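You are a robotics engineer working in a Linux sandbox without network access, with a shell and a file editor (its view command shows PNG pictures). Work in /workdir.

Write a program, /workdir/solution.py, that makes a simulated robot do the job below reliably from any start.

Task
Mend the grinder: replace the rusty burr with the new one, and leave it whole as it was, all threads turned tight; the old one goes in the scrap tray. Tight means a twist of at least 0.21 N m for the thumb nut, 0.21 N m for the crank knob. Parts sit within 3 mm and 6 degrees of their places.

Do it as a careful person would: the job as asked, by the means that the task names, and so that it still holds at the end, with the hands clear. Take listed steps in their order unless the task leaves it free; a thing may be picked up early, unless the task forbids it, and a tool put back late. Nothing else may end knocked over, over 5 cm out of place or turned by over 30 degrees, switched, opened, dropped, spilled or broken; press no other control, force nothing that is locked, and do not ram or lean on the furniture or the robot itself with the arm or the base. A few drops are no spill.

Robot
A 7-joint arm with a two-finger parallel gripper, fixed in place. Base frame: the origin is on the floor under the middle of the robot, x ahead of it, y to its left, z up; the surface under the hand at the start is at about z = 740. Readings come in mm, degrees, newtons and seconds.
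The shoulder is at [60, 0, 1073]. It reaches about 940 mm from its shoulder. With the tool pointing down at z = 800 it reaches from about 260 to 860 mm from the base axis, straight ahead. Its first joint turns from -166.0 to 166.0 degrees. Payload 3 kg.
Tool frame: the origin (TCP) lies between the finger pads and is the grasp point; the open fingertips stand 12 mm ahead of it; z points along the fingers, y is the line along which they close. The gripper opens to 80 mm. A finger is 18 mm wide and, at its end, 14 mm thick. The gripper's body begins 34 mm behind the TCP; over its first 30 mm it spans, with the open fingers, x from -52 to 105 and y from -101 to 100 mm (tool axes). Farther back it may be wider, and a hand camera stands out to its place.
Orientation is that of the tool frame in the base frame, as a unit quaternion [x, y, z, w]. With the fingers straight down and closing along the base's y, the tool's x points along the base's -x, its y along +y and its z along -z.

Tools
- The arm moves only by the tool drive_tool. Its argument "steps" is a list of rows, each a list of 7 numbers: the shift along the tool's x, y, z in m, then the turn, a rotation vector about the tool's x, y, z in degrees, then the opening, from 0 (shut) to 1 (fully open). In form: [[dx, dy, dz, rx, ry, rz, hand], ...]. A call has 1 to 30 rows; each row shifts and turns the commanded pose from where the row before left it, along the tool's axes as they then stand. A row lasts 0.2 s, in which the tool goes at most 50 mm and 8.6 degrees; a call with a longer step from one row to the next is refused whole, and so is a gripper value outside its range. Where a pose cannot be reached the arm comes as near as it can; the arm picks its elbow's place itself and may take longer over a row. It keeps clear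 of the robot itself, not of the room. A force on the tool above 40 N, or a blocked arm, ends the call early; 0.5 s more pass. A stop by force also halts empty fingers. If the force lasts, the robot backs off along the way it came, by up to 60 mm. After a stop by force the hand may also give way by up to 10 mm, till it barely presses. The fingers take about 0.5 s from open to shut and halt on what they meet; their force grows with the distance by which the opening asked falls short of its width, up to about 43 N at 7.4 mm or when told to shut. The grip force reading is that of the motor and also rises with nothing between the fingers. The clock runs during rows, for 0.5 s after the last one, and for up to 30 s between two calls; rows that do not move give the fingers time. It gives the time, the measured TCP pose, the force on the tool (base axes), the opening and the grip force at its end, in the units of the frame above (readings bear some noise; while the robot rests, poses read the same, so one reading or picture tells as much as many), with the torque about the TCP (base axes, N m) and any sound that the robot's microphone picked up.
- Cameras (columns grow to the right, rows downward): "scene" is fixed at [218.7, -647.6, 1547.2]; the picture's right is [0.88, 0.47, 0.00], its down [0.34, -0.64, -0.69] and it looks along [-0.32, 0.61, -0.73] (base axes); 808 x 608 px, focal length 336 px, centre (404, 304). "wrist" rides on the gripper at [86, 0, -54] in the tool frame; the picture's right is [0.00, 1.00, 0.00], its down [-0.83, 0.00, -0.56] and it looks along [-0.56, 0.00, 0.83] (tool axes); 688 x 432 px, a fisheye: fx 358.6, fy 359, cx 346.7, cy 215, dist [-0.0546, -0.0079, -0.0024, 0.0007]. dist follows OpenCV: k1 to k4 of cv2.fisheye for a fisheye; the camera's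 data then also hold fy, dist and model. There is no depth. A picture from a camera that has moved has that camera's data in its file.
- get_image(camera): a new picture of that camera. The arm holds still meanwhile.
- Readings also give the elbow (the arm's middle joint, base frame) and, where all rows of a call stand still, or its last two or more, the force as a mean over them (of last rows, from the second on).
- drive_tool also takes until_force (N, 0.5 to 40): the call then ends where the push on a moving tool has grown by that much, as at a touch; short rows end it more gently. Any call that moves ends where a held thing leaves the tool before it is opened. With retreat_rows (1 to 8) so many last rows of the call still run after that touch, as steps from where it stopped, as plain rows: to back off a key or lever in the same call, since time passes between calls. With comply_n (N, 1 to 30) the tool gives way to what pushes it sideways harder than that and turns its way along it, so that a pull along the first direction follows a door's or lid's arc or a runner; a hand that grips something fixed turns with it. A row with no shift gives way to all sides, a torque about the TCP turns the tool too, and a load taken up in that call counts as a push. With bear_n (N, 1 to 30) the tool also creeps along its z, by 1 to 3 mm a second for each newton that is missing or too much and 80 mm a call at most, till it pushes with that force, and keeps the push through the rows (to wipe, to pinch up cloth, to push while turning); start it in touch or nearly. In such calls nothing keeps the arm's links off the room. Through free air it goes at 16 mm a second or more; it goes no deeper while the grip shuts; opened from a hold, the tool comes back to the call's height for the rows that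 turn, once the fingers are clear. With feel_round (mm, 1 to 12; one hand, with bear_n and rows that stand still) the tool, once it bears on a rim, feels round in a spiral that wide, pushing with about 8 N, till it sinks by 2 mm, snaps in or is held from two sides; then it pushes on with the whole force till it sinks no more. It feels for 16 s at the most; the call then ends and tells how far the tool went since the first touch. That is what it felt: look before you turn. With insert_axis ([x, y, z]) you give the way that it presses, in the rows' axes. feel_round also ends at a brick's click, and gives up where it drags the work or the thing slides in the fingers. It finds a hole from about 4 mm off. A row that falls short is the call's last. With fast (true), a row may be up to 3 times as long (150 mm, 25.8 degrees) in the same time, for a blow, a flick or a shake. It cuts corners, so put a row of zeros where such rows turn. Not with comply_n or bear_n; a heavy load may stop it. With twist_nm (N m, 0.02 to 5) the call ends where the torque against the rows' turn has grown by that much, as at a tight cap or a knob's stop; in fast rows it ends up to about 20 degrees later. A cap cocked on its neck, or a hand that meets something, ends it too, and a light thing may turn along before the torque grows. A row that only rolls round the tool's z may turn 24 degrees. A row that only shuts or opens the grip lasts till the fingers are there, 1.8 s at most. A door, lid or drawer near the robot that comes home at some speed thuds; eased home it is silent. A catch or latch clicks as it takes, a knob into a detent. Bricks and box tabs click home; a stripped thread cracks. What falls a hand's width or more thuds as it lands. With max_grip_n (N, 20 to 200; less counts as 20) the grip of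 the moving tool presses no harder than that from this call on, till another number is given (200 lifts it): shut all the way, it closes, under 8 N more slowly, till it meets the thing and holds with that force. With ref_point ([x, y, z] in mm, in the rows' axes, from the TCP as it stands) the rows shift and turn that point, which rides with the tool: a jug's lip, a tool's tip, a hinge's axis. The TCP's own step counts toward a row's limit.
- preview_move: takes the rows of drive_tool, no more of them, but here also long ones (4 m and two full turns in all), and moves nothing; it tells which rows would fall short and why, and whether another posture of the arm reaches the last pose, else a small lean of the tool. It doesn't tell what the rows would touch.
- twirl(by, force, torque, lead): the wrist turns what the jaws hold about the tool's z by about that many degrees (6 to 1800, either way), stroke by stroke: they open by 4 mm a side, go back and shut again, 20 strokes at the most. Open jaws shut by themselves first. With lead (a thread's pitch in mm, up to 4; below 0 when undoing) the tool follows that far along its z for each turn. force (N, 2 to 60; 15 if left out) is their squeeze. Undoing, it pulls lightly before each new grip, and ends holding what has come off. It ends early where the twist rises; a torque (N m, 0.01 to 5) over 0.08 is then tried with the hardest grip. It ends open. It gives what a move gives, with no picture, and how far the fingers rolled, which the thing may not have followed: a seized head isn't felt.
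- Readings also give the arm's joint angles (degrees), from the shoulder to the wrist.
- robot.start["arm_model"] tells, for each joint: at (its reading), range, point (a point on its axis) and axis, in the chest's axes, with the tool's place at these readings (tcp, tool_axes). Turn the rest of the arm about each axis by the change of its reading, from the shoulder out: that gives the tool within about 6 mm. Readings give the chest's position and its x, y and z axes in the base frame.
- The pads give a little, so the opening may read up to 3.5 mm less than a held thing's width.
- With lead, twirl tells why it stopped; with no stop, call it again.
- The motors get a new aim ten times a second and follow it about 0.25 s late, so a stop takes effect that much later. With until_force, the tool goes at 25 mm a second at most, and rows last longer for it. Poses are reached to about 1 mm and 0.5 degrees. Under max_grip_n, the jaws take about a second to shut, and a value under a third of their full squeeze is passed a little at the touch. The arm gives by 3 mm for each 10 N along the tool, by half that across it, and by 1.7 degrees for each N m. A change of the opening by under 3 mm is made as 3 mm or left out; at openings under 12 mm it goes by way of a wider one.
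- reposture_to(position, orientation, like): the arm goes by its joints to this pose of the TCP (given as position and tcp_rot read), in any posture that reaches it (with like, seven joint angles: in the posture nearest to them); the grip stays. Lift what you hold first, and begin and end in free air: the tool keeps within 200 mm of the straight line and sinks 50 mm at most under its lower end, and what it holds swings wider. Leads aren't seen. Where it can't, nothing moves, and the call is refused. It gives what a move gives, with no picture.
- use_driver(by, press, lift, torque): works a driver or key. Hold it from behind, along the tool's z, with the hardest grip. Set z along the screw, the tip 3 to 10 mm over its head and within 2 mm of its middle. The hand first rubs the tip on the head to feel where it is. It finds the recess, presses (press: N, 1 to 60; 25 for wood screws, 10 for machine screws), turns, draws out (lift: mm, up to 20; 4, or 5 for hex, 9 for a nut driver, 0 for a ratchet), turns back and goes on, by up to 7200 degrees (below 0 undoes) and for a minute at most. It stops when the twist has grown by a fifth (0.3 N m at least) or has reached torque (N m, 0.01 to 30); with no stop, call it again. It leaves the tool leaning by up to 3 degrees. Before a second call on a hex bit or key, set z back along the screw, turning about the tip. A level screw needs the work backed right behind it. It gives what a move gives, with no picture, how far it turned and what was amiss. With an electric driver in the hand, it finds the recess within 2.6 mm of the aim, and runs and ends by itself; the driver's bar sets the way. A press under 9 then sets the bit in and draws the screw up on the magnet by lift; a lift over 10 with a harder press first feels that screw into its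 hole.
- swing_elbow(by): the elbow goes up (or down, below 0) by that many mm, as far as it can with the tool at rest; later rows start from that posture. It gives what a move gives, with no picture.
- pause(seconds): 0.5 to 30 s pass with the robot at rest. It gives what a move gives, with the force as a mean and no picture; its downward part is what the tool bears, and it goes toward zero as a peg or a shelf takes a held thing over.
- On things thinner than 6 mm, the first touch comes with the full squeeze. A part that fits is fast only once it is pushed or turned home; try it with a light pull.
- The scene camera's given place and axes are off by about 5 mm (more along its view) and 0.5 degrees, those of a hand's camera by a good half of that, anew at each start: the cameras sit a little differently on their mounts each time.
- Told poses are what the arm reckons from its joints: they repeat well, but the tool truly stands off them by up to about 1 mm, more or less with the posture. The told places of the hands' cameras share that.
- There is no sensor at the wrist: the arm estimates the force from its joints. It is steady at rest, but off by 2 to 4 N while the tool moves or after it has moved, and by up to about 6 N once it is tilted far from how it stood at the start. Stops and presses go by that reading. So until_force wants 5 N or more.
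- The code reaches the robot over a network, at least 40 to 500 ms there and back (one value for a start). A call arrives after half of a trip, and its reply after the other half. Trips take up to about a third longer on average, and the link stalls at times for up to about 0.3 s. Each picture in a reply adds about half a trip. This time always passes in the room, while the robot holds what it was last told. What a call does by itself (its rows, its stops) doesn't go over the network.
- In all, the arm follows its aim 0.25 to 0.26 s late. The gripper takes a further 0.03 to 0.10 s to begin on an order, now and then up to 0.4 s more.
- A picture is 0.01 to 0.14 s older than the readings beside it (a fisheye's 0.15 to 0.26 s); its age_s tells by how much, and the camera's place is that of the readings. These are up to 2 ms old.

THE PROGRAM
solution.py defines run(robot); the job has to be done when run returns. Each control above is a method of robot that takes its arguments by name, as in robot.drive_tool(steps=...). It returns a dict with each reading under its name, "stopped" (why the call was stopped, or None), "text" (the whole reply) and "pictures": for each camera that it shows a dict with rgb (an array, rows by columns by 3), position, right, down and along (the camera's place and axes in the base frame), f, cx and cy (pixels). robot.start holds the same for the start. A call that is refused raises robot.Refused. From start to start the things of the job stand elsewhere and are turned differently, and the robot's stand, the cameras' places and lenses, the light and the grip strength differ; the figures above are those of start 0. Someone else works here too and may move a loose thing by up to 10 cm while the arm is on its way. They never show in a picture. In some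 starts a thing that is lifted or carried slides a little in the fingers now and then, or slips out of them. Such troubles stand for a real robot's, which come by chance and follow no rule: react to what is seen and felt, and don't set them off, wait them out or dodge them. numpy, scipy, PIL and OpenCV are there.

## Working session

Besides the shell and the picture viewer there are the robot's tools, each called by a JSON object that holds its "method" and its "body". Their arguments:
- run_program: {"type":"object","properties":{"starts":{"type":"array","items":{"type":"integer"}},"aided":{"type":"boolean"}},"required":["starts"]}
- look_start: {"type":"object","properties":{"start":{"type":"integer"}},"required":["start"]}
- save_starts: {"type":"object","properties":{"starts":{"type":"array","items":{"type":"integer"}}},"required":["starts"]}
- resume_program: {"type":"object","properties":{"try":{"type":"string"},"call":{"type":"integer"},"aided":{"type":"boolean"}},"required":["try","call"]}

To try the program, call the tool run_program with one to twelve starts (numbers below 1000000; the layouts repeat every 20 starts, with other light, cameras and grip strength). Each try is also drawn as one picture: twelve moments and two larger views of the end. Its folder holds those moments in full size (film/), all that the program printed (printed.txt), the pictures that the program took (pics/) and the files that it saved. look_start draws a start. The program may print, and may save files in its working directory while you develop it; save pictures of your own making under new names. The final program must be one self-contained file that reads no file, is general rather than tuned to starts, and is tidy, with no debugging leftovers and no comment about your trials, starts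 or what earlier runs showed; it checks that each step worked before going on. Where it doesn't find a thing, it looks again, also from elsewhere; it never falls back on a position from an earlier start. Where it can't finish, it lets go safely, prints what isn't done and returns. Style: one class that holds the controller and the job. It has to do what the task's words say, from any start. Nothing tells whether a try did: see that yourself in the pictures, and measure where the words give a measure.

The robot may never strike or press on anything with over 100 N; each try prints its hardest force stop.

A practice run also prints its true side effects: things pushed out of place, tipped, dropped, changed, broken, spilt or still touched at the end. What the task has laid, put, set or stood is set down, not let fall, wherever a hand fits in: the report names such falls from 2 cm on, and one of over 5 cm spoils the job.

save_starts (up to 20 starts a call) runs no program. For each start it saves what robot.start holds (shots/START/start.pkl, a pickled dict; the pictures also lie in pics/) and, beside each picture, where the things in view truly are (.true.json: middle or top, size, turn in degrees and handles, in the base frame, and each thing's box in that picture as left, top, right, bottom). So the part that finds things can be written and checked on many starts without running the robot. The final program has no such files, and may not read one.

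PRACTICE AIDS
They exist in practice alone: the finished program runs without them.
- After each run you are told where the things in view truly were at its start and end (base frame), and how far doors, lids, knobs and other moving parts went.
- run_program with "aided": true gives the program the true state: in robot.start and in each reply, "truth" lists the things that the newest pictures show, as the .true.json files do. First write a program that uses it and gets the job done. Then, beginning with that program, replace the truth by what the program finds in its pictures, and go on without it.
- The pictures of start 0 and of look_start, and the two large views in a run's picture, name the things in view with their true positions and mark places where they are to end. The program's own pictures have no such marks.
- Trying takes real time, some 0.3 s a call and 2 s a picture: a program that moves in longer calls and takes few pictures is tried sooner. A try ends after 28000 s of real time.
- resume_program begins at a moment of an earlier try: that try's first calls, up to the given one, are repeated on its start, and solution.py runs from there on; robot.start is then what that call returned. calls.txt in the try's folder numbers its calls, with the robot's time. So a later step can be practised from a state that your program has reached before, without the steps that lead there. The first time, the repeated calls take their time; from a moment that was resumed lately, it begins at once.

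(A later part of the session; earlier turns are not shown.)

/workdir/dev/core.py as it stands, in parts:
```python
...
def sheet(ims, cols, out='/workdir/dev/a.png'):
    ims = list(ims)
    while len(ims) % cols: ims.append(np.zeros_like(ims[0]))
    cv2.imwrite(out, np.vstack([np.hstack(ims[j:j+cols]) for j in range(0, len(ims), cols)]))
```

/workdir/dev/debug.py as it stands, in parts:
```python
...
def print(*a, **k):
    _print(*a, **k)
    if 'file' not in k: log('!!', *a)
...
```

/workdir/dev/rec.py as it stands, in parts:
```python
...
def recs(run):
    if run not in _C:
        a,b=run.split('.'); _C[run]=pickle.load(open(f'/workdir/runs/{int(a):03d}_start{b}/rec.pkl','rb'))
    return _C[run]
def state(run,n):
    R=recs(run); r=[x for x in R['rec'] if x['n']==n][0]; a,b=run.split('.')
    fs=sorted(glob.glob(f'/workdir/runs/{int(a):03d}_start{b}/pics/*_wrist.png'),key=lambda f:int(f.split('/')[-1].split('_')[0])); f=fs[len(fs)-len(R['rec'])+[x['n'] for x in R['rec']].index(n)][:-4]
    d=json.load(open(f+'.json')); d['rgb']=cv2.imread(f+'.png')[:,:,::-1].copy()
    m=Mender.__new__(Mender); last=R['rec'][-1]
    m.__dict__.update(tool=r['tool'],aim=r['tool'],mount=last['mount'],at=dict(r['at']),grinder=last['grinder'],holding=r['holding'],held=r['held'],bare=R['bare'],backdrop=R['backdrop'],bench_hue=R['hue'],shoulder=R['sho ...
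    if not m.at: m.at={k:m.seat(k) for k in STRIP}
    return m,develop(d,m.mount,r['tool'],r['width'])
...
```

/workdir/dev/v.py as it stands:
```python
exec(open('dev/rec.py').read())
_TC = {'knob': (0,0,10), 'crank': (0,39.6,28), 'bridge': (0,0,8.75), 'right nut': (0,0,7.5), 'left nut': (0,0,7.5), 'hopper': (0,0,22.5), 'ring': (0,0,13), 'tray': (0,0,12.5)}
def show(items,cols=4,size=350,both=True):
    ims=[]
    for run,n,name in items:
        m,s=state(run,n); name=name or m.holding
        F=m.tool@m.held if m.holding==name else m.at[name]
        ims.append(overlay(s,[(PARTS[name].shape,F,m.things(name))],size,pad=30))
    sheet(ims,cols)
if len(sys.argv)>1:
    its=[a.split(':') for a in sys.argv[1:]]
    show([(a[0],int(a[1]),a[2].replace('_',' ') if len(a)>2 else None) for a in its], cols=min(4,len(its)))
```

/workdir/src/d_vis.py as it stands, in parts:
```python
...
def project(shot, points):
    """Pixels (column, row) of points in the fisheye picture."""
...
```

{"method": "run_program", "body": {"starts": [0,5,13,6,7,8,10,12], "aided": true}}

```text
start 0: the program ran to its end; ended at 2206 s after 941 calls; force stops 0; side effects: none; picture: runs/021_start0/film.png
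truly, at the start (base frame, mm): new burr middle [660.0, 313.0, 755.0], turned -158.0 degrees; ring burr middle [550.0, 409.0, 787.0], turned -45.0 degrees; grinder hopper middle [550.0, 409.0, 822.0], turned -45.0 degrees; bearing bridge middle [550.0, 409.0, 854.0], turned -45.0 degrees; grinder crank middle [578.0, 437.0, 890.0], turned -45.0 degrees; thumb nut middle [503.0, 455.0, 814.0], turned -45.0 degrees; thumb nut middle [597.0, 362.0, 814.0], turned -45.0 degrees; crank knob middle [550.0, 409.0, 884.0], turned -45.0 degrees; scrap tray top [424.0, 678.0, 744.0], turned -153.0 degrees; scrap tray middle [424.0, 678.0, 752.0], turned -63.0 degrees
truly, at the end (base frame, mm): ring burr middle [550.0, 409.0, 787.0], turned -45.0 degrees; grinder hopper middle [550.0, 409.0, 822.0], turned -45.0 degrees; bearing bridge middle [366.0, 479.0, 749.0], turned -28.0 degrees; grinder crank middle [611.0, 186.0, 768.0], turned -128.0 degrees; thumb nut middle [503.0, 455.0, 814.0], turned -170.0 degrees; thumb nut middle [597.0, 362.0, 814.0], turned 169.0 degrees; crank knob middle [451.0, 282.0, 750.0], turned -47.0 degrees; rusty burr middle [253.0, 536.0, 755.0], turned 21.0 degrees; scrap tray top [424.0, 678.0, 744.0], turned -153.0 degrees; leaflet middle [829.0, 509.0, 873.0], turned -51.0 degrees; scrap tray middle [424.0, 678.0, 752.0], turned -63.0 degrees
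Trouble: the left nut does not get tight.
Trouble: the left nut does not get tight.
Trouble: the left nut does not get tight.
Trouble: the right nut does not get tight.
Trouble: the right nut does not get tight.
Trouble: the right nut does not get tight.
Trouble: the right nut does not get tight.
Trouble: the right nut does not get tight.
Trouble: the right nut does not get tight.
k)
                      ~^^^^^^^^^^^^^^^
  File "solution.py", line 1157, in persist
    raise RuntimeError(f"the {name} could not be dealt with")
RuntimeError: the right nut could not be dealt with

start 5: the program ran to its end; ended at 1522 s after 569 calls; force stops 0; side effects: none; picture: runs/021_start5/film.png
truly, at the start (base frame, mm): new burr middle [392.0, -187.0, 755.0], turned 34.0 degrees; ring burr middle [578.0, -100.0, 787.0], turned -90.0 degrees; grinder hopper middle [578.0, -100.0, 822.0], turned -90.0 degrees; bearing bridge middle [578.0, -100.0, 854.0], turned -90.0 degrees; grinder crank middle [617.0, -100.0, 890.0], turned -90.0 degrees; thumb nut middle [578.0, -34.0, 814.0], turned -90.0 degrees; thumb nut middle [578.0, -166.0, 814.0], turned -90.0 degrees; crank knob middle [578.0, -100.0, 884.0], turned -90.0 degrees; scrap tray top [552.0, 211.0, 744.0], turned -167.0 degrees; scrap tray middle [552.0, 211.0, 752.0], turned -77.0 degrees
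truly, at the end (base frame, mm): ring burr middle [578.0, -101.0, 787.0], turned -90.0 degrees; grinder hopper middle [579.0, -100.0, 823.0], turned -90.0 degrees; bearing bridge middle [578.0, -100.0, 854.0], turned -92.0 degrees; grinder crank middle [617.0, -103.0, 890.0], turned -94.0 degrees; thumb nut middle [578.0, -34.0, 814.0], turned 87.0 degrees; thumb nut middle [578.0, -166.0, 814.0], turned 176.0 degrees; crank knob middle [578.0, -100.0, 884.0], turned 14.0 degrees; rusty burr middle [552.0, 212.0, 759.0], turned 8.0 degrees; scrap tray top [552.0, 211.0, 744.0], turned -167.0 degrees; scrap tray middle [552.0, 211.0, 752.0], turned -77.0 degrees; leaflet middle [874.0, 39.0, 873.0], turned -93.0 degrees
Trouble: the hand was stopped on its way.

start 13: the program ran to its end; ended at 1827 s after 728 calls; force stops 0; side effects: none; picture: runs/021_start13/film.png
truly, at the start (base frame, mm): new burr middle [231.0, 820.0, 755.0], turned 149.0 degrees; ring burr middle [200.0, 678.0, 787.0], turned 0.0 degrees; grinder hopper middle [200.0, 678.0, 822.0], turned 0.0 degrees; bearing bridge middle [200.0, 678.0, 854.0], turned 0.0 degrees; grinder crank middle [200.0, 717.0, 890.0], turned 0.0 degrees; thumb nut middle [134.0, 678.0, 814.0], turned 0.0 degrees; thumb nut middle [266.0, 678.0, 814.0], turned 0.0 degrees; crank knob middle [200.0, 678.0, 884.0], turned 0.0 degrees; rusty burr middle [200.0, 678.0, 793.0], turned 0.0 degrees; scrap tray top [-3.0, 724.0, 744.0], turned -51.0 degrees
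truly, at the end (base frame, mm): new burr middle [200.0, 678.0, 793.0], turned 89.0 degrees; ring burr middle [200.0, 679.0, 787.0], turned -3.0 degrees; grinder hopper middle [200.0, 679.0, 823.0], turned 0.0 degrees; bearing bridge middle [341.0, 539.0, 749.0], turned -16.0 degrees; grinder crank middle [130.0, 531.0, 768.0], turned 54.0 degrees; thumb nut middle [134.0, 678.0, 814.0], turned -75.0 degrees; thumb nut middle [266.0, 678.0, 813.0], turned -66.0 degrees; crank knob middle [221.0, 519.0, 750.0], turned -4.0 degrees; rusty burr middle [-119.0, 538.0, 755.0], turned 45.0 degrees; scrap tray top [-3.0, 724.0, 744.0], turned -51.0 degrees; scrap tray middle [-3.0, 724.0, 752.0], turned 39.0 degrees; leaflet middle [186.0, 1022.0, 873.0], turned 1.0 degrees
Trouble: the crank slipped out of the fingers.
Trouble: the right nut does not get tight.
Trouble: the right nut does not get tight.
Trouble: the right nut does not get tight.
Trouble: the right nut does not get tight.
Trouble: the right nut does not get tight.
Trouble: the right nut does not get tight.
k)
                      ~^^^^^^^^^^^^^^^
  File "solution.py", line 1157, in persist
    raise RuntimeError(f"the {name} could not be dealt with")
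RuntimeError: the right nut could not be dealt with

start 6: the program ran to its end; ended at 1580 s after 629 calls; force stops 0; side effects: none; picture: runs/021_start6/film.png
truly, at the start (base frame, mm): new burr middle [715.0, 515.0, 755.0], turned -6.0 degrees; ring burr middle [585.0, 444.0, 787.0], turned -45.0 degrees; grinder hopper middle [585.0, 444.0, 822.0], turned -45.0 degrees; bearing bridge middle [585.0, 444.0, 854.0], turned -45.0 degrees; grinder crank middle [613.0, 472.0, 890.0], turned -45.0 degrees; thumb nut middle [539.0, 491.0, 814.0], turned -45.0 degrees; thumb nut middle [632.0, 398.0, 814.0], turned -45.0 degrees; crank knob middle [585.0, 444.0, 884.0], turned -45.0 degrees; scrap tray top [332.0, 605.0, 744.0], turned -144.0 degrees; scrap tray middle [332.0, 605.0, 752.0], turned -54.0 degrees
truly, at the end (base frame, mm): ring burr middle [586.0, 445.0, 787.0], turned -45.0 degrees; grinder hopper middle [585.0, 445.0, 822.0], turned -45.0 degrees; bearing bridge middle [585.0, 445.0, 854.0], turned -47.0 degrees; grinder crank middle [615.0, 470.0, 890.0], turned -49.0 degrees; thumb nut middle [539.0, 491.0, 814.0], turned 140.0 degrees; thumb nut middle [632.0, 398.0, 814.0], turned 128.0 degrees; crank knob middle [585.0, 444.0, 884.0], turned 103.0 degrees; rusty burr middle [332.0, 606.0, 759.0], turned 6.0 degrees; scrap tray top [332.0, 605.0, 744.0], turned -144.0 degrees; scrap tray middle [332.0, 605.0, 752.0], turned -54.0 degrees; leaflet middle [733.0, 749.0, 873.0], turned -43.0 degrees
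Trouble: the new burr slipped out of the fingers.
Trouble: the new burr slipped out of the fingers.

start 7: the program ran to its end; ended at 1792 s after 669 calls; force stops 0; side effects: none; picture: runs/021_start7/film.png
truly, at the start (base frame, mm): new burr middle [425.0, 260.0, 755.0], turned 108.0 degrees; ring burr middle [550.0, 409.0, 787.0], turned -45.0 degrees; grinder hopper middle [550.0, 409.0, 822.0], turned -45.0 degrees; bearing bridge middle [550.0, 409.0, 854.0], turned -45.0 degrees; grinder crank middle [578.0, 437.0, 890.0], turned -45.0 degrees; thumb nut middle [503.0, 455.0, 814.0], turned -45.0 degrees; thumb nut middle [597.0, 362.0, 814.0], turned -45.0 degrees; crank knob middle [550.0, 409.0, 884.0], turned -45.0 degrees; scrap tray top [304.0, 481.0, 744.0], turned -168.0 degrees
truly, at the end (base frame, mm): ring burr middle [550.0, 409.0, 787.0], turned -45.0 degrees; grinder hopper middle [550.0, 409.0, 822.0], turned -45.0 degrees; bearing bridge middle [550.0, 409.0, 854.0], turned -46.0 degrees; grinder crank middle [579.0, 436.0, 890.0], turned -47.0 degrees; thumb nut middle [503.0, 455.0, 814.0], turned 9.0 degrees; thumb nut middle [597.0, 362.0, 814.0], turned -47.0 degrees; crank knob middle [550.0, 409.0, 884.0], turned 94.0 degrees; rusty burr middle [304.0, 480.0, 759.0], turned 48.0 degrees; scrap tray top [304.0, 481.0, 744.0], turned -168.0 degrees; scrap tray middle [304.0, 481.0, 752.0], turned -78.0 degrees
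Trouble: the left nut does not get tight.
Trouble: the left nut does not get tight.
Trouble: the knob is not where it was.

start 8: the program ran to its end; ended at 2030 s after 812 calls; force stops 0; side effects: none; picture: runs/021_start8/film.png
truly, at the start (base frame, mm): new burr middle [730.0, 328.0, 755.0], turned -36.0 degrees; ring burr middle [550.0, 338.0, 787.0], turned -45.0 degrees; grinder hopper middle [550.0, 338.0, 822.0], turned -45.0 degrees; bearing bridge middle [550.0, 338.0, 854.0], turned -45.0 degrees; grinder crank middle [578.0, 366.0, 890.0], turned -45.0 degrees; thumb nut middle [503.0, 385.0, 814.0], turned -45.0 degrees; thumb nut middle [597.0, 291.0, 814.0], turned -45.0 degrees; crank knob middle [550.0, 338.0, 884.0], turned -45.0 degrees; scrap tray top [342.0, 481.0, 744.0], turned -109.0 degrees; scrap tray middle [342.0, 481.0, 752.0], turned -19.0 degrees
truly, at the end (base frame, mm): ring burr middle [550.0, 338.0, 787.0], turned -47.0 degrees; grinder hopper middle [550.0, 338.0, 823.0], turned -45.0 degrees; bearing bridge middle [430.0, 331.0, 752.0], turned -47.0 degrees; grinder crank middle [485.0, 190.0, 768.0], turned -122.0 degrees; thumb nut middle [503.0, 385.0, 814.0], turned -170.0 degrees; thumb nut middle [597.0, 291.0, 814.0], turned 103.0 degrees; crank knob middle [607.0, 140.0, 750.0], turned -63.0 degrees; rusty burr middle [495.0, 55.0, 755.0], turned -38.0 degrees; scrap tray top [342.0, 481.0, 744.0], turned -109.0 degrees
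Trouble: the right nut does not get tight.
Trouble: the right nut does not get tight.
Trouble: the left nut does not get tight.
Trouble: the right nut does not get tight.
Trouble: the bridge slipped out of the fingers.
Trouble: the bridge is not to be seen.
Trouble: the hand has no room to grip the bridge.
Trouble: the hand has no room to grip the bridge.
Trouble: the hand has no room to grip the bridge.
Trouble: the hand has no room to grip the bridge.
 **k)
                      ~^^^^^^^^^^^^^^^
  File "solution.py", line 1157, in persist
    raise RuntimeError(f"the {name} could not be dealt with")
RuntimeError: the bridge could not be dealt with

start 10: the program ran to its end; ended at 1355 s after 541 calls; force stops 0; side effects: none; picture: runs/021_start10/film.png
truly, at the start (base frame, mm): new burr middle [681.0, 277.0, 755.0], turned -116.0 degrees; ring burr middle [515.0, 373.0, 787.0], turned -45.0 degrees; grinder hopper middle [515.0, 373.0, 822.0], turned -45.0 degrees; bearing bridge middle [515.0, 373.0, 854.0], turned -45.0 degrees; grinder crank middle [543.0, 401.0, 890.0], turned -45.0 degrees; thumb nut middle [468.0, 420.0, 814.0], turned -45.0 degrees; thumb nut middle [561.0, 327.0, 814.0], turned -45.0 degrees; crank knob middle [515.0, 373.0, 884.0], turned -45.0 degrees; scrap tray top [259.0, 545.0, 744.0], turned -134.0 degrees
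truly, at the end (base frame, mm): ring burr middle [515.0, 374.0, 787.0], turned -45.0 degrees; grinder hopper middle [515.0, 374.0, 822.0], turned -45.0 degrees; bearing bridge middle [515.0, 374.0, 854.0], turned -45.0 degrees; grinder crank middle [543.0, 401.0, 890.0], turned -46.0 degrees; thumb nut middle [468.0, 420.0, 814.0], turned -87.0 degrees; thumb nut middle [561.0, 327.0, 814.0], turned -46.0 degrees; crank knob middle [515.0, 373.0, 884.0], turned 84.0 degrees; rusty burr middle [259.0, 548.0, 759.0], turned 86.0 degrees; scrap tray top [259.0, 545.0, 744.0], turned -134.0 degrees; scrap tray middle [259.0, 545.0, 752.0], turned -44.0 degrees
Trouble: the new burr slipped out of the fingers.
Trouble: the knob is not where it was.

start 12: the program ran to its end; ended at 1923 s after 729 calls; force stops 0; side effects: none; picture: runs/021_start12/film.png
truly, at the start (base frame, mm): new burr middle [545.0, 488.0, 755.0], turned -118.0 degrees; ring burr middle [585.0, 303.0, 787.0], turned -45.0 degrees; grinder hopper middle [585.0, 303.0, 822.0], turned -45.0 degrees; bearing bridge middle [586.0, 303.0, 854.0], turned -45.0 degrees; grinder crank middle [613.0, 331.0, 890.0], turned -45.0 degrees; thumb nut middle [539.0, 349.0, 814.0], turned -45.0 degrees; thumb nut middle [632.0, 256.0, 814.0], turned -45.0 degrees; crank knob middle [585.0, 303.0, 884.0], turned -45.0 degrees; scrap tray top [342.0, 493.0, 744.0], turned -103.0 degrees
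truly, at the end (base frame, mm): ring burr middle [585.0, 302.0, 787.0], turned -45.0 degrees; grinder hopper middle [586.0, 303.0, 822.0], turned -45.0 degrees; bearing bridge middle [586.0, 303.0, 854.0], turned -46.0 degrees; grinder crank middle [614.0, 330.0, 890.0], turned -47.0 degrees; thumb nut middle [539.0, 349.0, 814.0], turned 47.0 degrees; thumb nut middle [632.0, 256.0, 814.0], turned -81.0 degrees; crank knob middle [585.0, 303.0, 884.0], turned 91.0 degrees; rusty burr middle [342.0, 493.0, 759.0], turned 90.0 degrees; scrap tray top [342.0, 493.0, 744.0], turned -103.0 degrees; scrap tray middle [342.0, 493.0, 752.0], turned -13.0 degrees
Trouble: the right nut does not get tight.
Trouble: the right nut does not get tight.
Trouble: the right nut does not get tight.
```

```bash
cd /workdir && grep twists runs/021_start*/log.txt | sed 's/runs.021_start//; s/.log.txt: *twists//' | cut -c1-300; for s in 0 5 6 7 8 10 12 13; do grep -h -B2 -A1 'STOPPED' runs/021_start$s/log.txt | sed 's/; the commanded pose[^[]*//; s/stopped in//' | cut -c1-150 | sed "s/^/$s/"; done
```

```text
0 right nut 0.07(26.5) 0.72(25.4) 0.41(25.4)
0 left nut 0.18(27.3) 0.25(27.1) 0.19(27.1) 0.14(27.1) 0.20(27.1) 0.36(27.1) 0.11(27.1) 0.15(27.1) 0.05(27.1) 0.18(27.1) 0.14(27.1) 0.27(27.1) 0.14(27.1) 0.20(27.1) 0.34(27.1)
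10 right nut -0.01(26.7) 0.34(26.2) 0.56(26.2)
10 left nut 0.42(26.7) 0.19(26.7) 0.23(26.7) 0.50(26.7)
10 right nut 0.49(26.2) 0.31(26.2) 0.51(26.0)
10 knob 0.65(30.1) 0.48(29.4)
12 right nut 0.29(27.2) 0.10(27.2) 0.15(27.2) 0.13(27.2) 0.44(27.2) 0.19(27.2) 0.14(27.2) 0.21(27.2) 0.08(27.2) 0.31(27.2) 0.25(27.0) 0.44(27.0)
12 left nut 0.27(25.3) 0.25(26.5) 0.18(26.5) 0.46(26.5) 0.55(26.5)
12 right nut 0.35(27.0) 0.14(27.0) 0.26(27.0) 0.21(27.0) 0.24(27.0) 0.35(27.0)
12 knob 0.35(30.8) 0.28(30.4) 0.43(30.2)
5 right nut -0.01(26.6) 0.12(25.2) 0.50(25.9) 0.24(25.9) 0.44(25.7)
5 left nut 0.42(26.4) 0.65(25.7)
5 right nut 0.18(25.7) 0.37(25.7) 0.15(25.7) 0.34(25.7)
5 knob 0.64(29.8) -0.01(29.5) 0.04(29.8) -0.07(29.5) -0.02(30.0) 0.07(30.0) -0.10(30.0) 0.08(30.2) 0.13(30.7) 0.06(30.7) 0.08(30.7) 0.11(30.7) 0.18(31.0) 0.25(31.0) 0.21(31.2) 0.25(31.2) 0.12(31.0) 0.12(31.2) 0.29(31.2) 0.17(31.2) 0.30(31.2) 0.36(31.2)
6 right nut -0.03(26.6) 0.48(25.8) 0.16(25.8) 0.13(25.8) 0.20(25.8) 0.37(25.8)
6 left nut 0.23(27.0) 0.29(27.0) 0.12(27.0) 0.09(26.9) 0.42(26.9) 0.10(26.9) 0.46(26.9)
6 right nut 0.14(25.8) 0.17(25.8) 0.65(25.6) 0.11(25.6) 0.18(25.6) 0.24(25.4) 0.09(25.4) 0.16(25.6) 0.17(25.4) 0.11(25.4) 0.13(25.4) 0.13(25.4) 0.17(25.4) 0.01(25.4) 0.33(25.4)
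6 knob 0.08(30.6) 0.24(30.9) 0.19(31.0) 0.37(31.0) 0.18(31.0) 0.28(31.0) 0.13(31.0) 0.32(31.0) 0.34(31.0)
7 right nut -0.03(26.7) 0.47(26.1) 0.19(26.4) 0.24(26.1) 0.27(26.1) 0.30(26.1) 0.28(26.1) 0.53(26.1)
7 left nut 0.24(27.0) 0.33(27.0) 0.26(27.0) 0.20(27.0) 0.19(27.0) 0.15(27.0) 0.22(27.0) 0.19(27.0) 0.30(27.0) 0.38(27.0)
7 right nut 0.46(26.1) 0.16(26.1) 0.26(25.8) 0.49(25.8)
7 knob 0.60(30.9) 0.48(30.6)
8 right nut 0.06(27.2) 0.27(27.2) 0.16(27.2) 0.24(27.2) 0.19(27.2) 0.15(27.2) 0.20(27.2) 0.26(27.2) 0.14(27.2) 0.22(27.2) 0.39(27.2) 0.13(27.2) 0.11(27.2) 0.15(27.2) 0.01(27.2) 0.20(27.2) 0.38(27.2)
8 left nut 0.15(27.2) 0.06(27.2) 0.17(27.2) 0.37(27.2) 0.18(27.2) 0.27(27.2) 0.29(27.2) 0.11(27.2) 0.34(27.2)
8 right nut 0.13(27.2) 0.03(27.2) 0.12(27.2) 0.33(27.2) 0.13(27.2) 0.26(27.2) 0.18(27.2) 0.09(27.2) 0.30(27.2) 0.02(27.2) -0.07(27.2) 0.24(27.2) 0.34(27.2)
5== persist put_on right nut #333 t=922 cpu=42
5  #336 confirm right nut True [0.83 0.83] [-60. 140.   0.] ERR [-0.1 -0.2  0.5] yaw 176.6/154.0 tilt 0.0/0
5  #338 STOPPED  row 1: the force on the tool changed by as much as was asked[-1.5, 0.3, -0.2] 37.9 [717.9, -40.2, 781.4]
5!! Trouble: the hand was stopped on its way.
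6  #235 confirm new burr True [0.6  0.6  0.6  0.6  0.61 0.53] [-280. -220.    1.] ERR [ 0.3 -0.3  2. ] yaw 6.9/9.0 tilt 0.0/0
6  #237 closed 23.0 37.8 [513.  70. 776.  42.  55.] [ 77.  30. -15. 136. 121.  52.  21.]
6  #238 STOPPED  row 5: the held thing left the tool[-0.2, 0.7, -0.7] 0.0 [233.3, 482.5, 876.4]
6!! Trouble: the new burr slipped out of the fingers.
6--
6  #250 confirm new burr True [0.67 0.67 0.67 0.67 0.67 0.63] [-276. -214.   -0.] ERR [ 0.3 -0.4  0.5] yaw 17.3/17.0 tilt 0.0/0
6  #252 closed 23.0 38.1 [517.  70. 775.  53.  55.] [ 77.  32. -18. 132. 107.  57.  23.]
6  #253 STOPPED  row 8: the held thing left the tool[-0.2, -1.1, -2.0] 0.0 [241.5, 483.7, 933.5]
6  #253 SOUND ['heard: thud']
8  #735 confirm bridge True [0.83 0.81] [ -80. -139.   -0.] ERR [0.4 0.2 0.1] yaw -38.2/-38.0 tilt 0.0/0
8  #737 closed 23.4 37.2 [448.  42. 757. 280.   0.] [  80.   30.  -30.  141.   51.   18. -137.]
8  #738 STOPPED  row 9: the held thing left the tool[-1.1, 0.9, 0.1] 0.0 [396.4, 296.0, 919.2]
8  #738 SOUND ['heard: thud']
10  #219 confirm new burr True [0.65 0.65 0.65 0.65 0.65 0.6 ] [186.  50.  -0.] ERR [-0.   0.2  0.6] yaw 63.3/-116.0 tilt 0.0/0
10  #221 closed 23.0 43.0 [677.  24. 775.  54.  55.] [  4.  48.  15. 102.  84.  38.  40.]
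10  #222 STOPPED  row 5: the held thing left the tool[-1.0, -1.3, 1.2] 0.0 [679.9, 272.4, 869.4]
10!! Trouble: the new burr slipped out of the fingers.
13  #51 closed 22.2 40.0 [692.  78. 877. 192.   0.] [ 76.  38.   2.  93.  -2.  49. -10.]
13  #54 hold [-0.   0.1 -0.2  0. ] 0.57 w 22.2 ERR [ 0.7 -0.5  0.5] yaw 0.2/0.0 tilt 0.1/0
13  #55 STOPPED  row 18: the held thing left the tool[0.4, -0.3, -0.9] 0.0 [119.9, 538.2, 798.5]
13!! Trouble: the crank slipped out of the fingers.
```

```bash
cd /workdir && sed -n '/bridge slipped/,$p' runs/021_start8/log.txt | cut -c1-160 | head -24; for s in 5 6 7 10 12; do sed -n '/put_on crank/,$p' runs/021_start$s/log.txt | grep 'seat\|confirm knob\| run ' | cut -c1-150; done; python3 - <<'E'
import sys; sys.argv=sys.argv[:1]
exec(open('dev/v.py').read())
ims=[]
for r in recs('21.8')['rec']:
    if r['n']>738 and 'bearing bridge' in r['truth'] and len(ims)<8:
        m,s=state('21.8',r['n']); t=r['truth']['bearing bridge'][0]; p=project(s,np.array(t['centre'],float)); M=np.array([[3,0,175-3*p[0]],[0,3,175-3*p[1]]])
        ims.append(cv2.warpAffine(s.rgb[:,:,::-1].clip(0,255).astype('u1'),M,(350,350)))
print(t); sheet(ims,4)
E
```

```text
!! Trouble: the bridge slipped out of the fingers.
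== recover bridge #738 t=1816 cpu=51
== hunt bridge #739 t=1817 cpu=51
  spot bridge False [0.57 0.49 0.45 0.37] ERR [-33.5 -35.6 159.6] yaw -38.4/-47.0 tilt 0.4/90
  spot bridge False [0.53 0.44 0.   0.  ] ERR [-33.5 -35.6 159.6] yaw -38.4/-47.0 tilt 0.4/90
  spot bridge False [0.56 0.52] ERR [-33.5 -35.6 159.6] yaw -38.4/-47.0 tilt 0.4/90
  spot bridge False [0.42 0.35] ERR [-33.5 -35.6 159.6] yaw -38.4/-47.0 tilt 0.4/90
  spot bridge False [0.48 0.48 0.37 0.35 0.34 0.34] ERR [-33.5 -35.6 159.6] yaw -38.4/-47.0 tilt 0.4/90
  spot bridge False [0.6  0.59 0.37 0.34 0.33 0.31] ERR [-33.5 -35.6 159.6] yaw -38.4/-47.0 tilt 0.4/90
  on_grinder bridge False [0.27 0.27 0.26 0.25] [ -78. -139.  162.] ERR [-33.5 -35.6 159.6] yaw -38.4/-47.0 tilt 0.4/90
!! Trouble: the bridge is not to be seen.
== recover bridge #756 t=1866 cpu=57
== hunt bridge #757 t=1868 cpu=57
  spot bridge False [0.53 0.41] ERR [-33.5 -35.6 159.6] yaw -38.4/-47.0 tilt 0.4/90
  spot bridge False [0.56 0.44 0.   0.   0.   0.  ] ERR [-33.5 -35.6 159.6] yaw -38.4/-47.0 tilt 0.4/90
  spot bridge False [0.53 0.51 0.41 0.22] ERR [-33.5 -35.6 159.6] yaw -38.4/-47.0 tilt 0.4/90
  spot bridge False [0.47 0.41] ERR [-33.5 -35.6 159.6] yaw -38.4/-47.0 tilt 0.4/90
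  spot bridge False [0.51 0.5  0.37 0.33 0.33 0.32] ERR [-33.5 -35.6 159.6] yaw -38.4/-47.0 tilt 0.4/90
  spot bridge True [0.71 0.58 0.41 0.3  0.28 0.28] ERR [ 3.1  2.8 -2.7] yaw 142.4/-47.0 tilt 0.0/90
!! Trouble: the hand has no room to grip the bridge.
== recover bridge #770 t=1906 cpu=63
== hunt bridge #771 t=1909 cpu=63
  spot bridge False [0.55 0.54] ERR [ 3.1  2.8 -2.7] yaw 142.4/-47.0 tilt 0.0/90
  spot bridge False [0.41 0.39 0.   0.  ] ERR [ 3.1  2.8 -2.7] yaw 142.4/-47.0 tilt 0.0/90
  #474 seat 0.76 [ 0.3  0.4  0.4 -2.3  0.3  0.1] ERR [-0.1  0.1  1.2] yaw -89.9/-90.0 tilt 2.3/5
  #476 confirm knob True [0.75 0.75] [180. -19.   1.] ERR [-0.8 -0.5  0.6] yaw 140.8/-107.0 tilt 0.0/0
  #479 confirm knob True [0.69 0.56] [180. -19.   1.] ERR [-0.8 -0.4  0.6] yaw 140.8/-107.0 tilt 0.0/0
  run 0.1 0.1 0.1 0.1 0.1 -0.0 -0.1 0.1 0.1
  #503 seat 0.79 [-1.   0.9  1.4  0.3  1.7 -0. ] ERR [0.7 0.2 1.8] yaw -90.0/82.0 tilt 1.7/0
  #553 seat 0.76 [-0.9  0.8  1.1  0.1  1.1 -0. ] ERR [0.6 0.2 1.5] yaw -90.0/14.0 tilt 1.1/0
  #560 seat 0.79 [-0.1  0.7  0.3 -2.4  0.4 -0. ] ERR [-0.1  0.   1.6] yaw -45.0/-45.0 tilt 2.5/5
  #562 confirm knob True [0.73 0.73] [  20. -159.   -0.] ERR [-0.5 -0.   0.4] yaw -153.6/-49.0 tilt 0.0/0
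  #565 confirm knob True [0.75 0.68] [  20. -159.    0.] ERR [-0.5  0.   0.6] yaw -153.6/-49.0 tilt 0.0/0
  run 0.0 -0.0 -0.1 -0.0 0.0 -0.1 0.1 0.6 0.2
  #589 seat 0.72 [-0.8  0.4  0.2  0.5  0.8 -0. ] ERR [0.3 0.5 1.1] yaw -45.0/144.0 tilt 0.9/0
  #613 seat 0.73 [-1.   0.7  0.6  0.7  1.4  0. ] ERR [0.4 0.7 1.6] yaw -45.0/103.0 tilt 1.5/0
  #610 seat 0.77 [ 0.1  0.1  0.2 -2.5  0.3  0. ] ERR [-0.8 -2.   1.5] yaw -44.8/-45.0 tilt 2.5/5
  #612 confirm knob False [0.12 0.12] [ 160. -119.    0.] ERR [-53.9 -25.9   0.6] yaw -168.0/-61.0 tilt 0.0/0
  #617 confirm knob True [0.73 0.73] [182. -64.   0.] ERR [ 0.1 -2.   0.5] yaw 0.5/-61.0 tilt 0.0/0
  #620 confirm knob True [0.73 0.64] [181. -64.   0.] ERR [-0.  -1.9  0.7] yaw 0.5/-61.0 tilt 0.0/0
  run 0.1 0.1 0.1 0.1 0.1 0.1 0.1 0.6 0.2
  #644 seat 0.77 [-1.5  0.9  1.   0.2  1.2  0. ] ERR [-0.2 -0.4  2. ] yaw -44.8/133.0 tilt 1.2/0
  #654 seat 0.71 [-1.   0.8  0.3  0.4  0.2  0. ] ERR [ 0.  -0.7  1.4] yaw -44.8/94.0 tilt 0.5/0
  #477 seat 0.78 [ 0.1  0.1  0.5 -2.5  0.1  0.1] ERR [-0.4 -0.3  2. ] yaw -45.1/-45.0 tilt 2.5/5
  #479 confirm knob False [0.02 0.02] [180. -79.   1.] ERR [-40.4  61.3   1.4] yaw -170.1/-60.0 tilt 0.0/0
  #484 confirm knob True [0.7 0.7] [252. -94.   0.] ERR [-0.5  0.   0.7] yaw 1.4/-60.0 tilt 0.0/0
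  #487 confirm knob True [0.67 0.56] [252. -94.   0.] ERR [-0.3  0.   0.9] yaw 1.4/-60.0 tilt 0.0/0
  run 0.1 0.0 0.0 0.0 0.1 -0.1 0.0 0.4 -0.0
  #515 seat 0.76 [-0.7  0.5  0.6  0.3  1.6 -0. ] ERR [-0.4  1.5  1.8] yaw -45.1/133.0 tilt 1.7/0
  #525 seat 0.73 [-0.9  0.3  0.3  0.8  1.5 -0. ] ERR [-0.8  1.5  1.5] yaw -45.1/84.0 tilt 1.7/0
  #673 seat 0.78 [-0.5  0.9 -0.2 -2.2 -0.1 -0. ] ERR [-0.2  0.3  1.1] yaw -45.0/-45.0 tilt 2.2/5
  #675 confirm knob True [0.73 0.73] [ 161. -121.    0.] ERR [ 0.4 -0.1  0.5] yaw -179.2/-63.0 tilt 0.0/0
  #678 confirm knob True [0.71 0.62] [ 161. -121.    0.] ERR [ 0.4 -0.1  0.6] yaw -179.2/-63.0 tilt 0.0/0
  run 0.4 0.2 0.3 0.1 0.2 0.1 0.2 0.9 0.1
  #702 seat 0.75 [-1.1  0.7  0.5  0.8  1.2 -0. ] ERR [0.6 0.7 1.5] yaw -45.0/124.0 tilt 1.5/0
  #714 seat 0.76 [-1.2  0.2  0.3  0.   1.2  0. ] ERR [0.3 0.4 1.2] yaw -45.0/91.0 tilt 1.2/0
{'name': 'bearing bridge', 'centre': [430.0, 331.0, 752.0], 'size': [58.0, 24.0, 18.0], 'yaw': -47.0, 'tilt': 90, 'foot_top_z': [734.0, 770.0]}
```

View /workdir/dev/a.png

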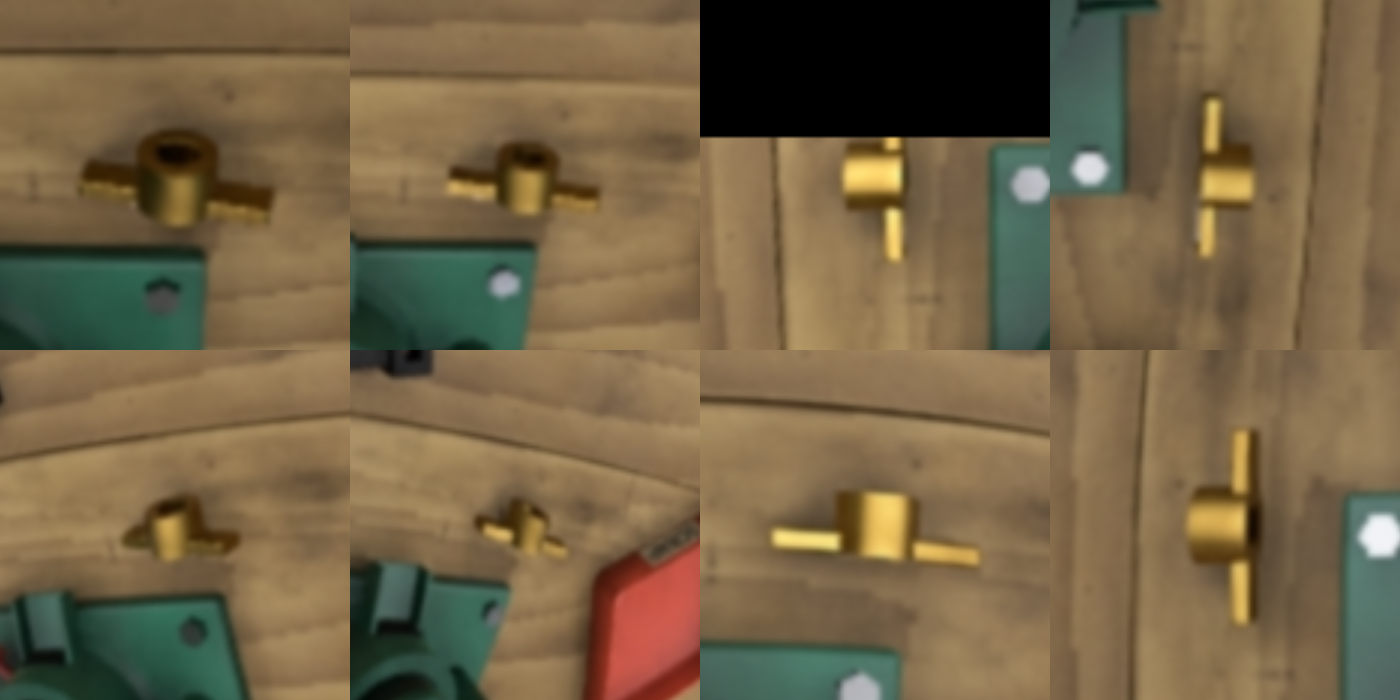

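```bash
cd /workdir && grep -h closed runs/021_start*/log.txt | python3 -c "
import sys,re,numpy as np
A=np.array([[float(x) for x in re.findall(r'-?\d+\.?\d*',l.split('closed')[1])] for l in sys.stdin]); np.set_printoptions(suppress=True,linewidth=200)
print(len(A),A.min(0),A.max(0),sep='\n'); print(A[abs(A[:,9])>70])"; grep -c FEEL runs/021_start*/log.txt; for s in 5 6 7 10 12; do echo $s $(sed -n '/put_on new/,$p' runs/021_start$s/log.txt | awk '/press/ && $3>1.2 {print $3"@"$NF}'); done; grep -h 'seat' runs/021_start{5,7}/log.txt | cut -c1-130; grep -h '== persist' runs/021_start10/log.txt | awk '{printf "%s %s; ", $4,$(NF-1)}'
```

```text
110
[  22.2   36.6  375.   -41.   754.    20.   -20.   -44.    17.   -77.    42.   -46.     9.  -203. ]
[ 57.3  44.4 838.   96.  877.  375.   55.   97.   81.   39.  153.  151.   94.  105. ]
[[ 22.3  41.5 528.  -11.  876.  191.    0.   63.   53.  -77.  127.   64.   60.  -52. ]]
runs/021_start0/log.txt:0
runs/021_start10/log.txt:2
runs/021_start12/log.txt:1
runs/021_start13/log.txt:0
runs/021_start5/log.txt:2
runs/021_start6/log.txt:0
runs/021_start7/log.txt:1
runs/021_start8/log.txt:1
5 2.6@38.1 2.9@34.4 3.4@60.9 2.7@72.2 2.4@77.4 3.0@77.4 3.0@72.5 2.5@105.0 6.2@131.7 2.9@131.6 3.2@123.2 2.8@141.3 2.4@4.4
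6 3.7@1.7 2.0@-0.0 2.6@38.1 2.5@34.0 2.6@60.1 3.0@72.5 1.9@76.9 2.6@72.1 2.2@104.7 2.3@122.3 2.4@140.9 2.1@4.1
7 2.3@0.3 2.9@38.5 3.1@34.6 3.6@61.1 2.6@72.0 1.9@76.9 2.9@76.8 2.7@72.2 2.2@104.7 2.2@122.2 3.0@141.5 1.8@3.9
10 2.6@38.1 2.0@33.5 2.5@60.0 3.2@72.7 2.3@71.8 2.4@104.9 6.2@131.7 2.9@131.6 2.6@122.6 2.0@146.0 2.9@145.9 1.6@140.1 1.4@3.4
12 1.5@-0.5 2.0@37.5 2.5@34.0 2.8@60.3 2.6@72.1 1.5@76.5 2.1@71.6 2.7@105.2 5.7@131.2 2.9@131.1 2.8@122.8 2.4@140.9 1.4@3.5
  #241 seat 0.61 [-0.4 -0.   0.  -0.4 -0.1  0. ] ERR [-0.1 -0.1 -0.1] yaw -90.0/0.0 tilt 0.4/0
  #260 seat 0.95 [ 0.8 -0.2  0.  -0.2  0.4  0. ] ERR [-0.3 -0.4 -0.1] yaw -90.0/-90.0 tilt 0.4/0
  #279 seat 0.76 [-0.1  1.   0.2  0.3  0.3 -0.3] ERR [-0.3 -0.5  0.6] yaw -90.3/-90.0 tilt 0.5/0
  #333 seat 0.82 [-0.1  0.2  0.8  0.1 -0.5 -0. ] ERR [ 0.1 -0.4  0.2] yaw -90.0/-163.0 tilt 0.5/0
  #389 seat 0.81 [ 0.1 -0.3  0.7  0.2  0.   0. ] ERR [-0.5 -0.7  0. ] yaw -90.0/-25.0 tilt 0.2/0
  #405 seat 0.84 [ 0.2 -0.3  0.4 -0.4  0.7 -0. ] ERR [-0.5 -0.9  0.8] yaw -90.0/176.0 tilt 0.8/0
  #415 seat 0.84 [ 0.  -0.   0.4 -0.4 -0.2  0. ] ERR [-0.1 -0.6 -0.2] yaw -90.0/87.0 tilt 0.4/0
  #430 seat 0.85 [ 0.6 -0.2  0.8 -0.3  0.2  0. ] ERR [-0.4 -1.2  0.2] yaw -90.0/176.0 tilt 0.4/0
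  #451 seat 0.79 [ 0.3  0.   0.9 -0.1  0.6 -0.1] ERR [-0.2 -1.   0.5] yaw -90.2/-90.0 tilt 0.6/0
  #474 seat 0.76 [ 0.3  0.4  0.4 -2.3  0.3  0.1] ERR [-0.1  0.1  1.2] yaw -89.9/-90.0 tilt 2.3/5
  #503 seat 0.79 [-1.   0.9  1.4  0.3  1.7 -0. ] ERR [0.7 0.2 1.8] yaw -90.0/82.0 tilt 1.7/0
  #553 seat 0.76 [-0.9  0.8  1.1  0.1  1.1 -0. ] ERR [0.6 0.2 1.5] yaw -90.0/14.0 tilt 1.1/0
  #251 seat 0.69 [-0.3 -0.   0.   0.1 -0.2 -0. ] ERR [-0.1 -0.7  0.5] yaw -44.8/45.0 tilt 0.2/0
  #270 seat 0.95 [-0.6  0.6  0.1 -0.2  0.1  0. ] ERR [ 0.2 -1.   0.6] yaw -44.8/-45.0 tilt 0.3/0
  #289 seat 0.73 [-0.5  0.4  0.2  0.2 -0.1 -0.3] ERR [-0.  -1.3  1.2] yaw -45.0/-45.0 tilt 0.3/0
  #344 seat 0.85 [-0.9  1.1  1.2 -0.1 -0.7 -0. ] ERR [0.4 0.1 1.3] yaw -44.8/49.0 tilt 0.7/0
  #393 seat 0.83 [ 0.3 -0.5  0.9  0.3  0.2  0. ] ERR [-0.1 -2.   0.9] yaw -44.8/67.0 tilt 0.3/0
  #415 seat 0.84 [ 0.4 -0.   0.6  0.4  0.6 -0. ] ERR [ 0.3 -1.8  0.6] yaw -44.8/-47.0 tilt 0.7/0
  #555 seat 0.80 [-0.7  1.   0.8 -0.2 -0.6 -0. ] ERR [ 0.5 -0.1  0.8] yaw -44.8/9.0 tilt 0.6/0
  #570 seat 0.84 [-0.  -0.3  0.6  0.2  0.7 -0. ] ERR [-0.2 -1.7  0.6] yaw -44.8/-47.0 tilt 0.7/0
  #591 seat 0.78 [ 0.1  0.5  0.7 -0.5  0.6 -0.4] ERR [ 0.7 -1.6  1. ] yaw -45.2/-46.0 tilt 0.8/0
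  #610 seat 0.77 [ 0.1  0.1  0.2 -2.5  0.3  0. ] ERR [-0.8 -2.   1.5] yaw -44.8/-45.0 tilt 2.5/5
  #644 seat 0.77 [-1.5  0.9  1.   0.2  1.2  0. ] ERR [-0.2 -0.4  2. ] yaw -44.8/133.0 tilt 1.2/0
  #654 seat 0.71 [-1.   0.8  0.3  0.4  0.2  0. ] ERR [ 0.  -0.7  1.4] yaw -44.8/94.0 tilt 0.5/0
knob t=47; crank t=149; bridge t=180; right t=212; left t=336; hopper t=487; ring t=525; rusty t=557; new t=589; ring t=670; hopper t=706; left t=742; right t=903; right t=1032; left t=1056; right t=1087; bridge t=1116; crank t=1150; knob t=1192; knob t=1303; rusty t=1322; 
```

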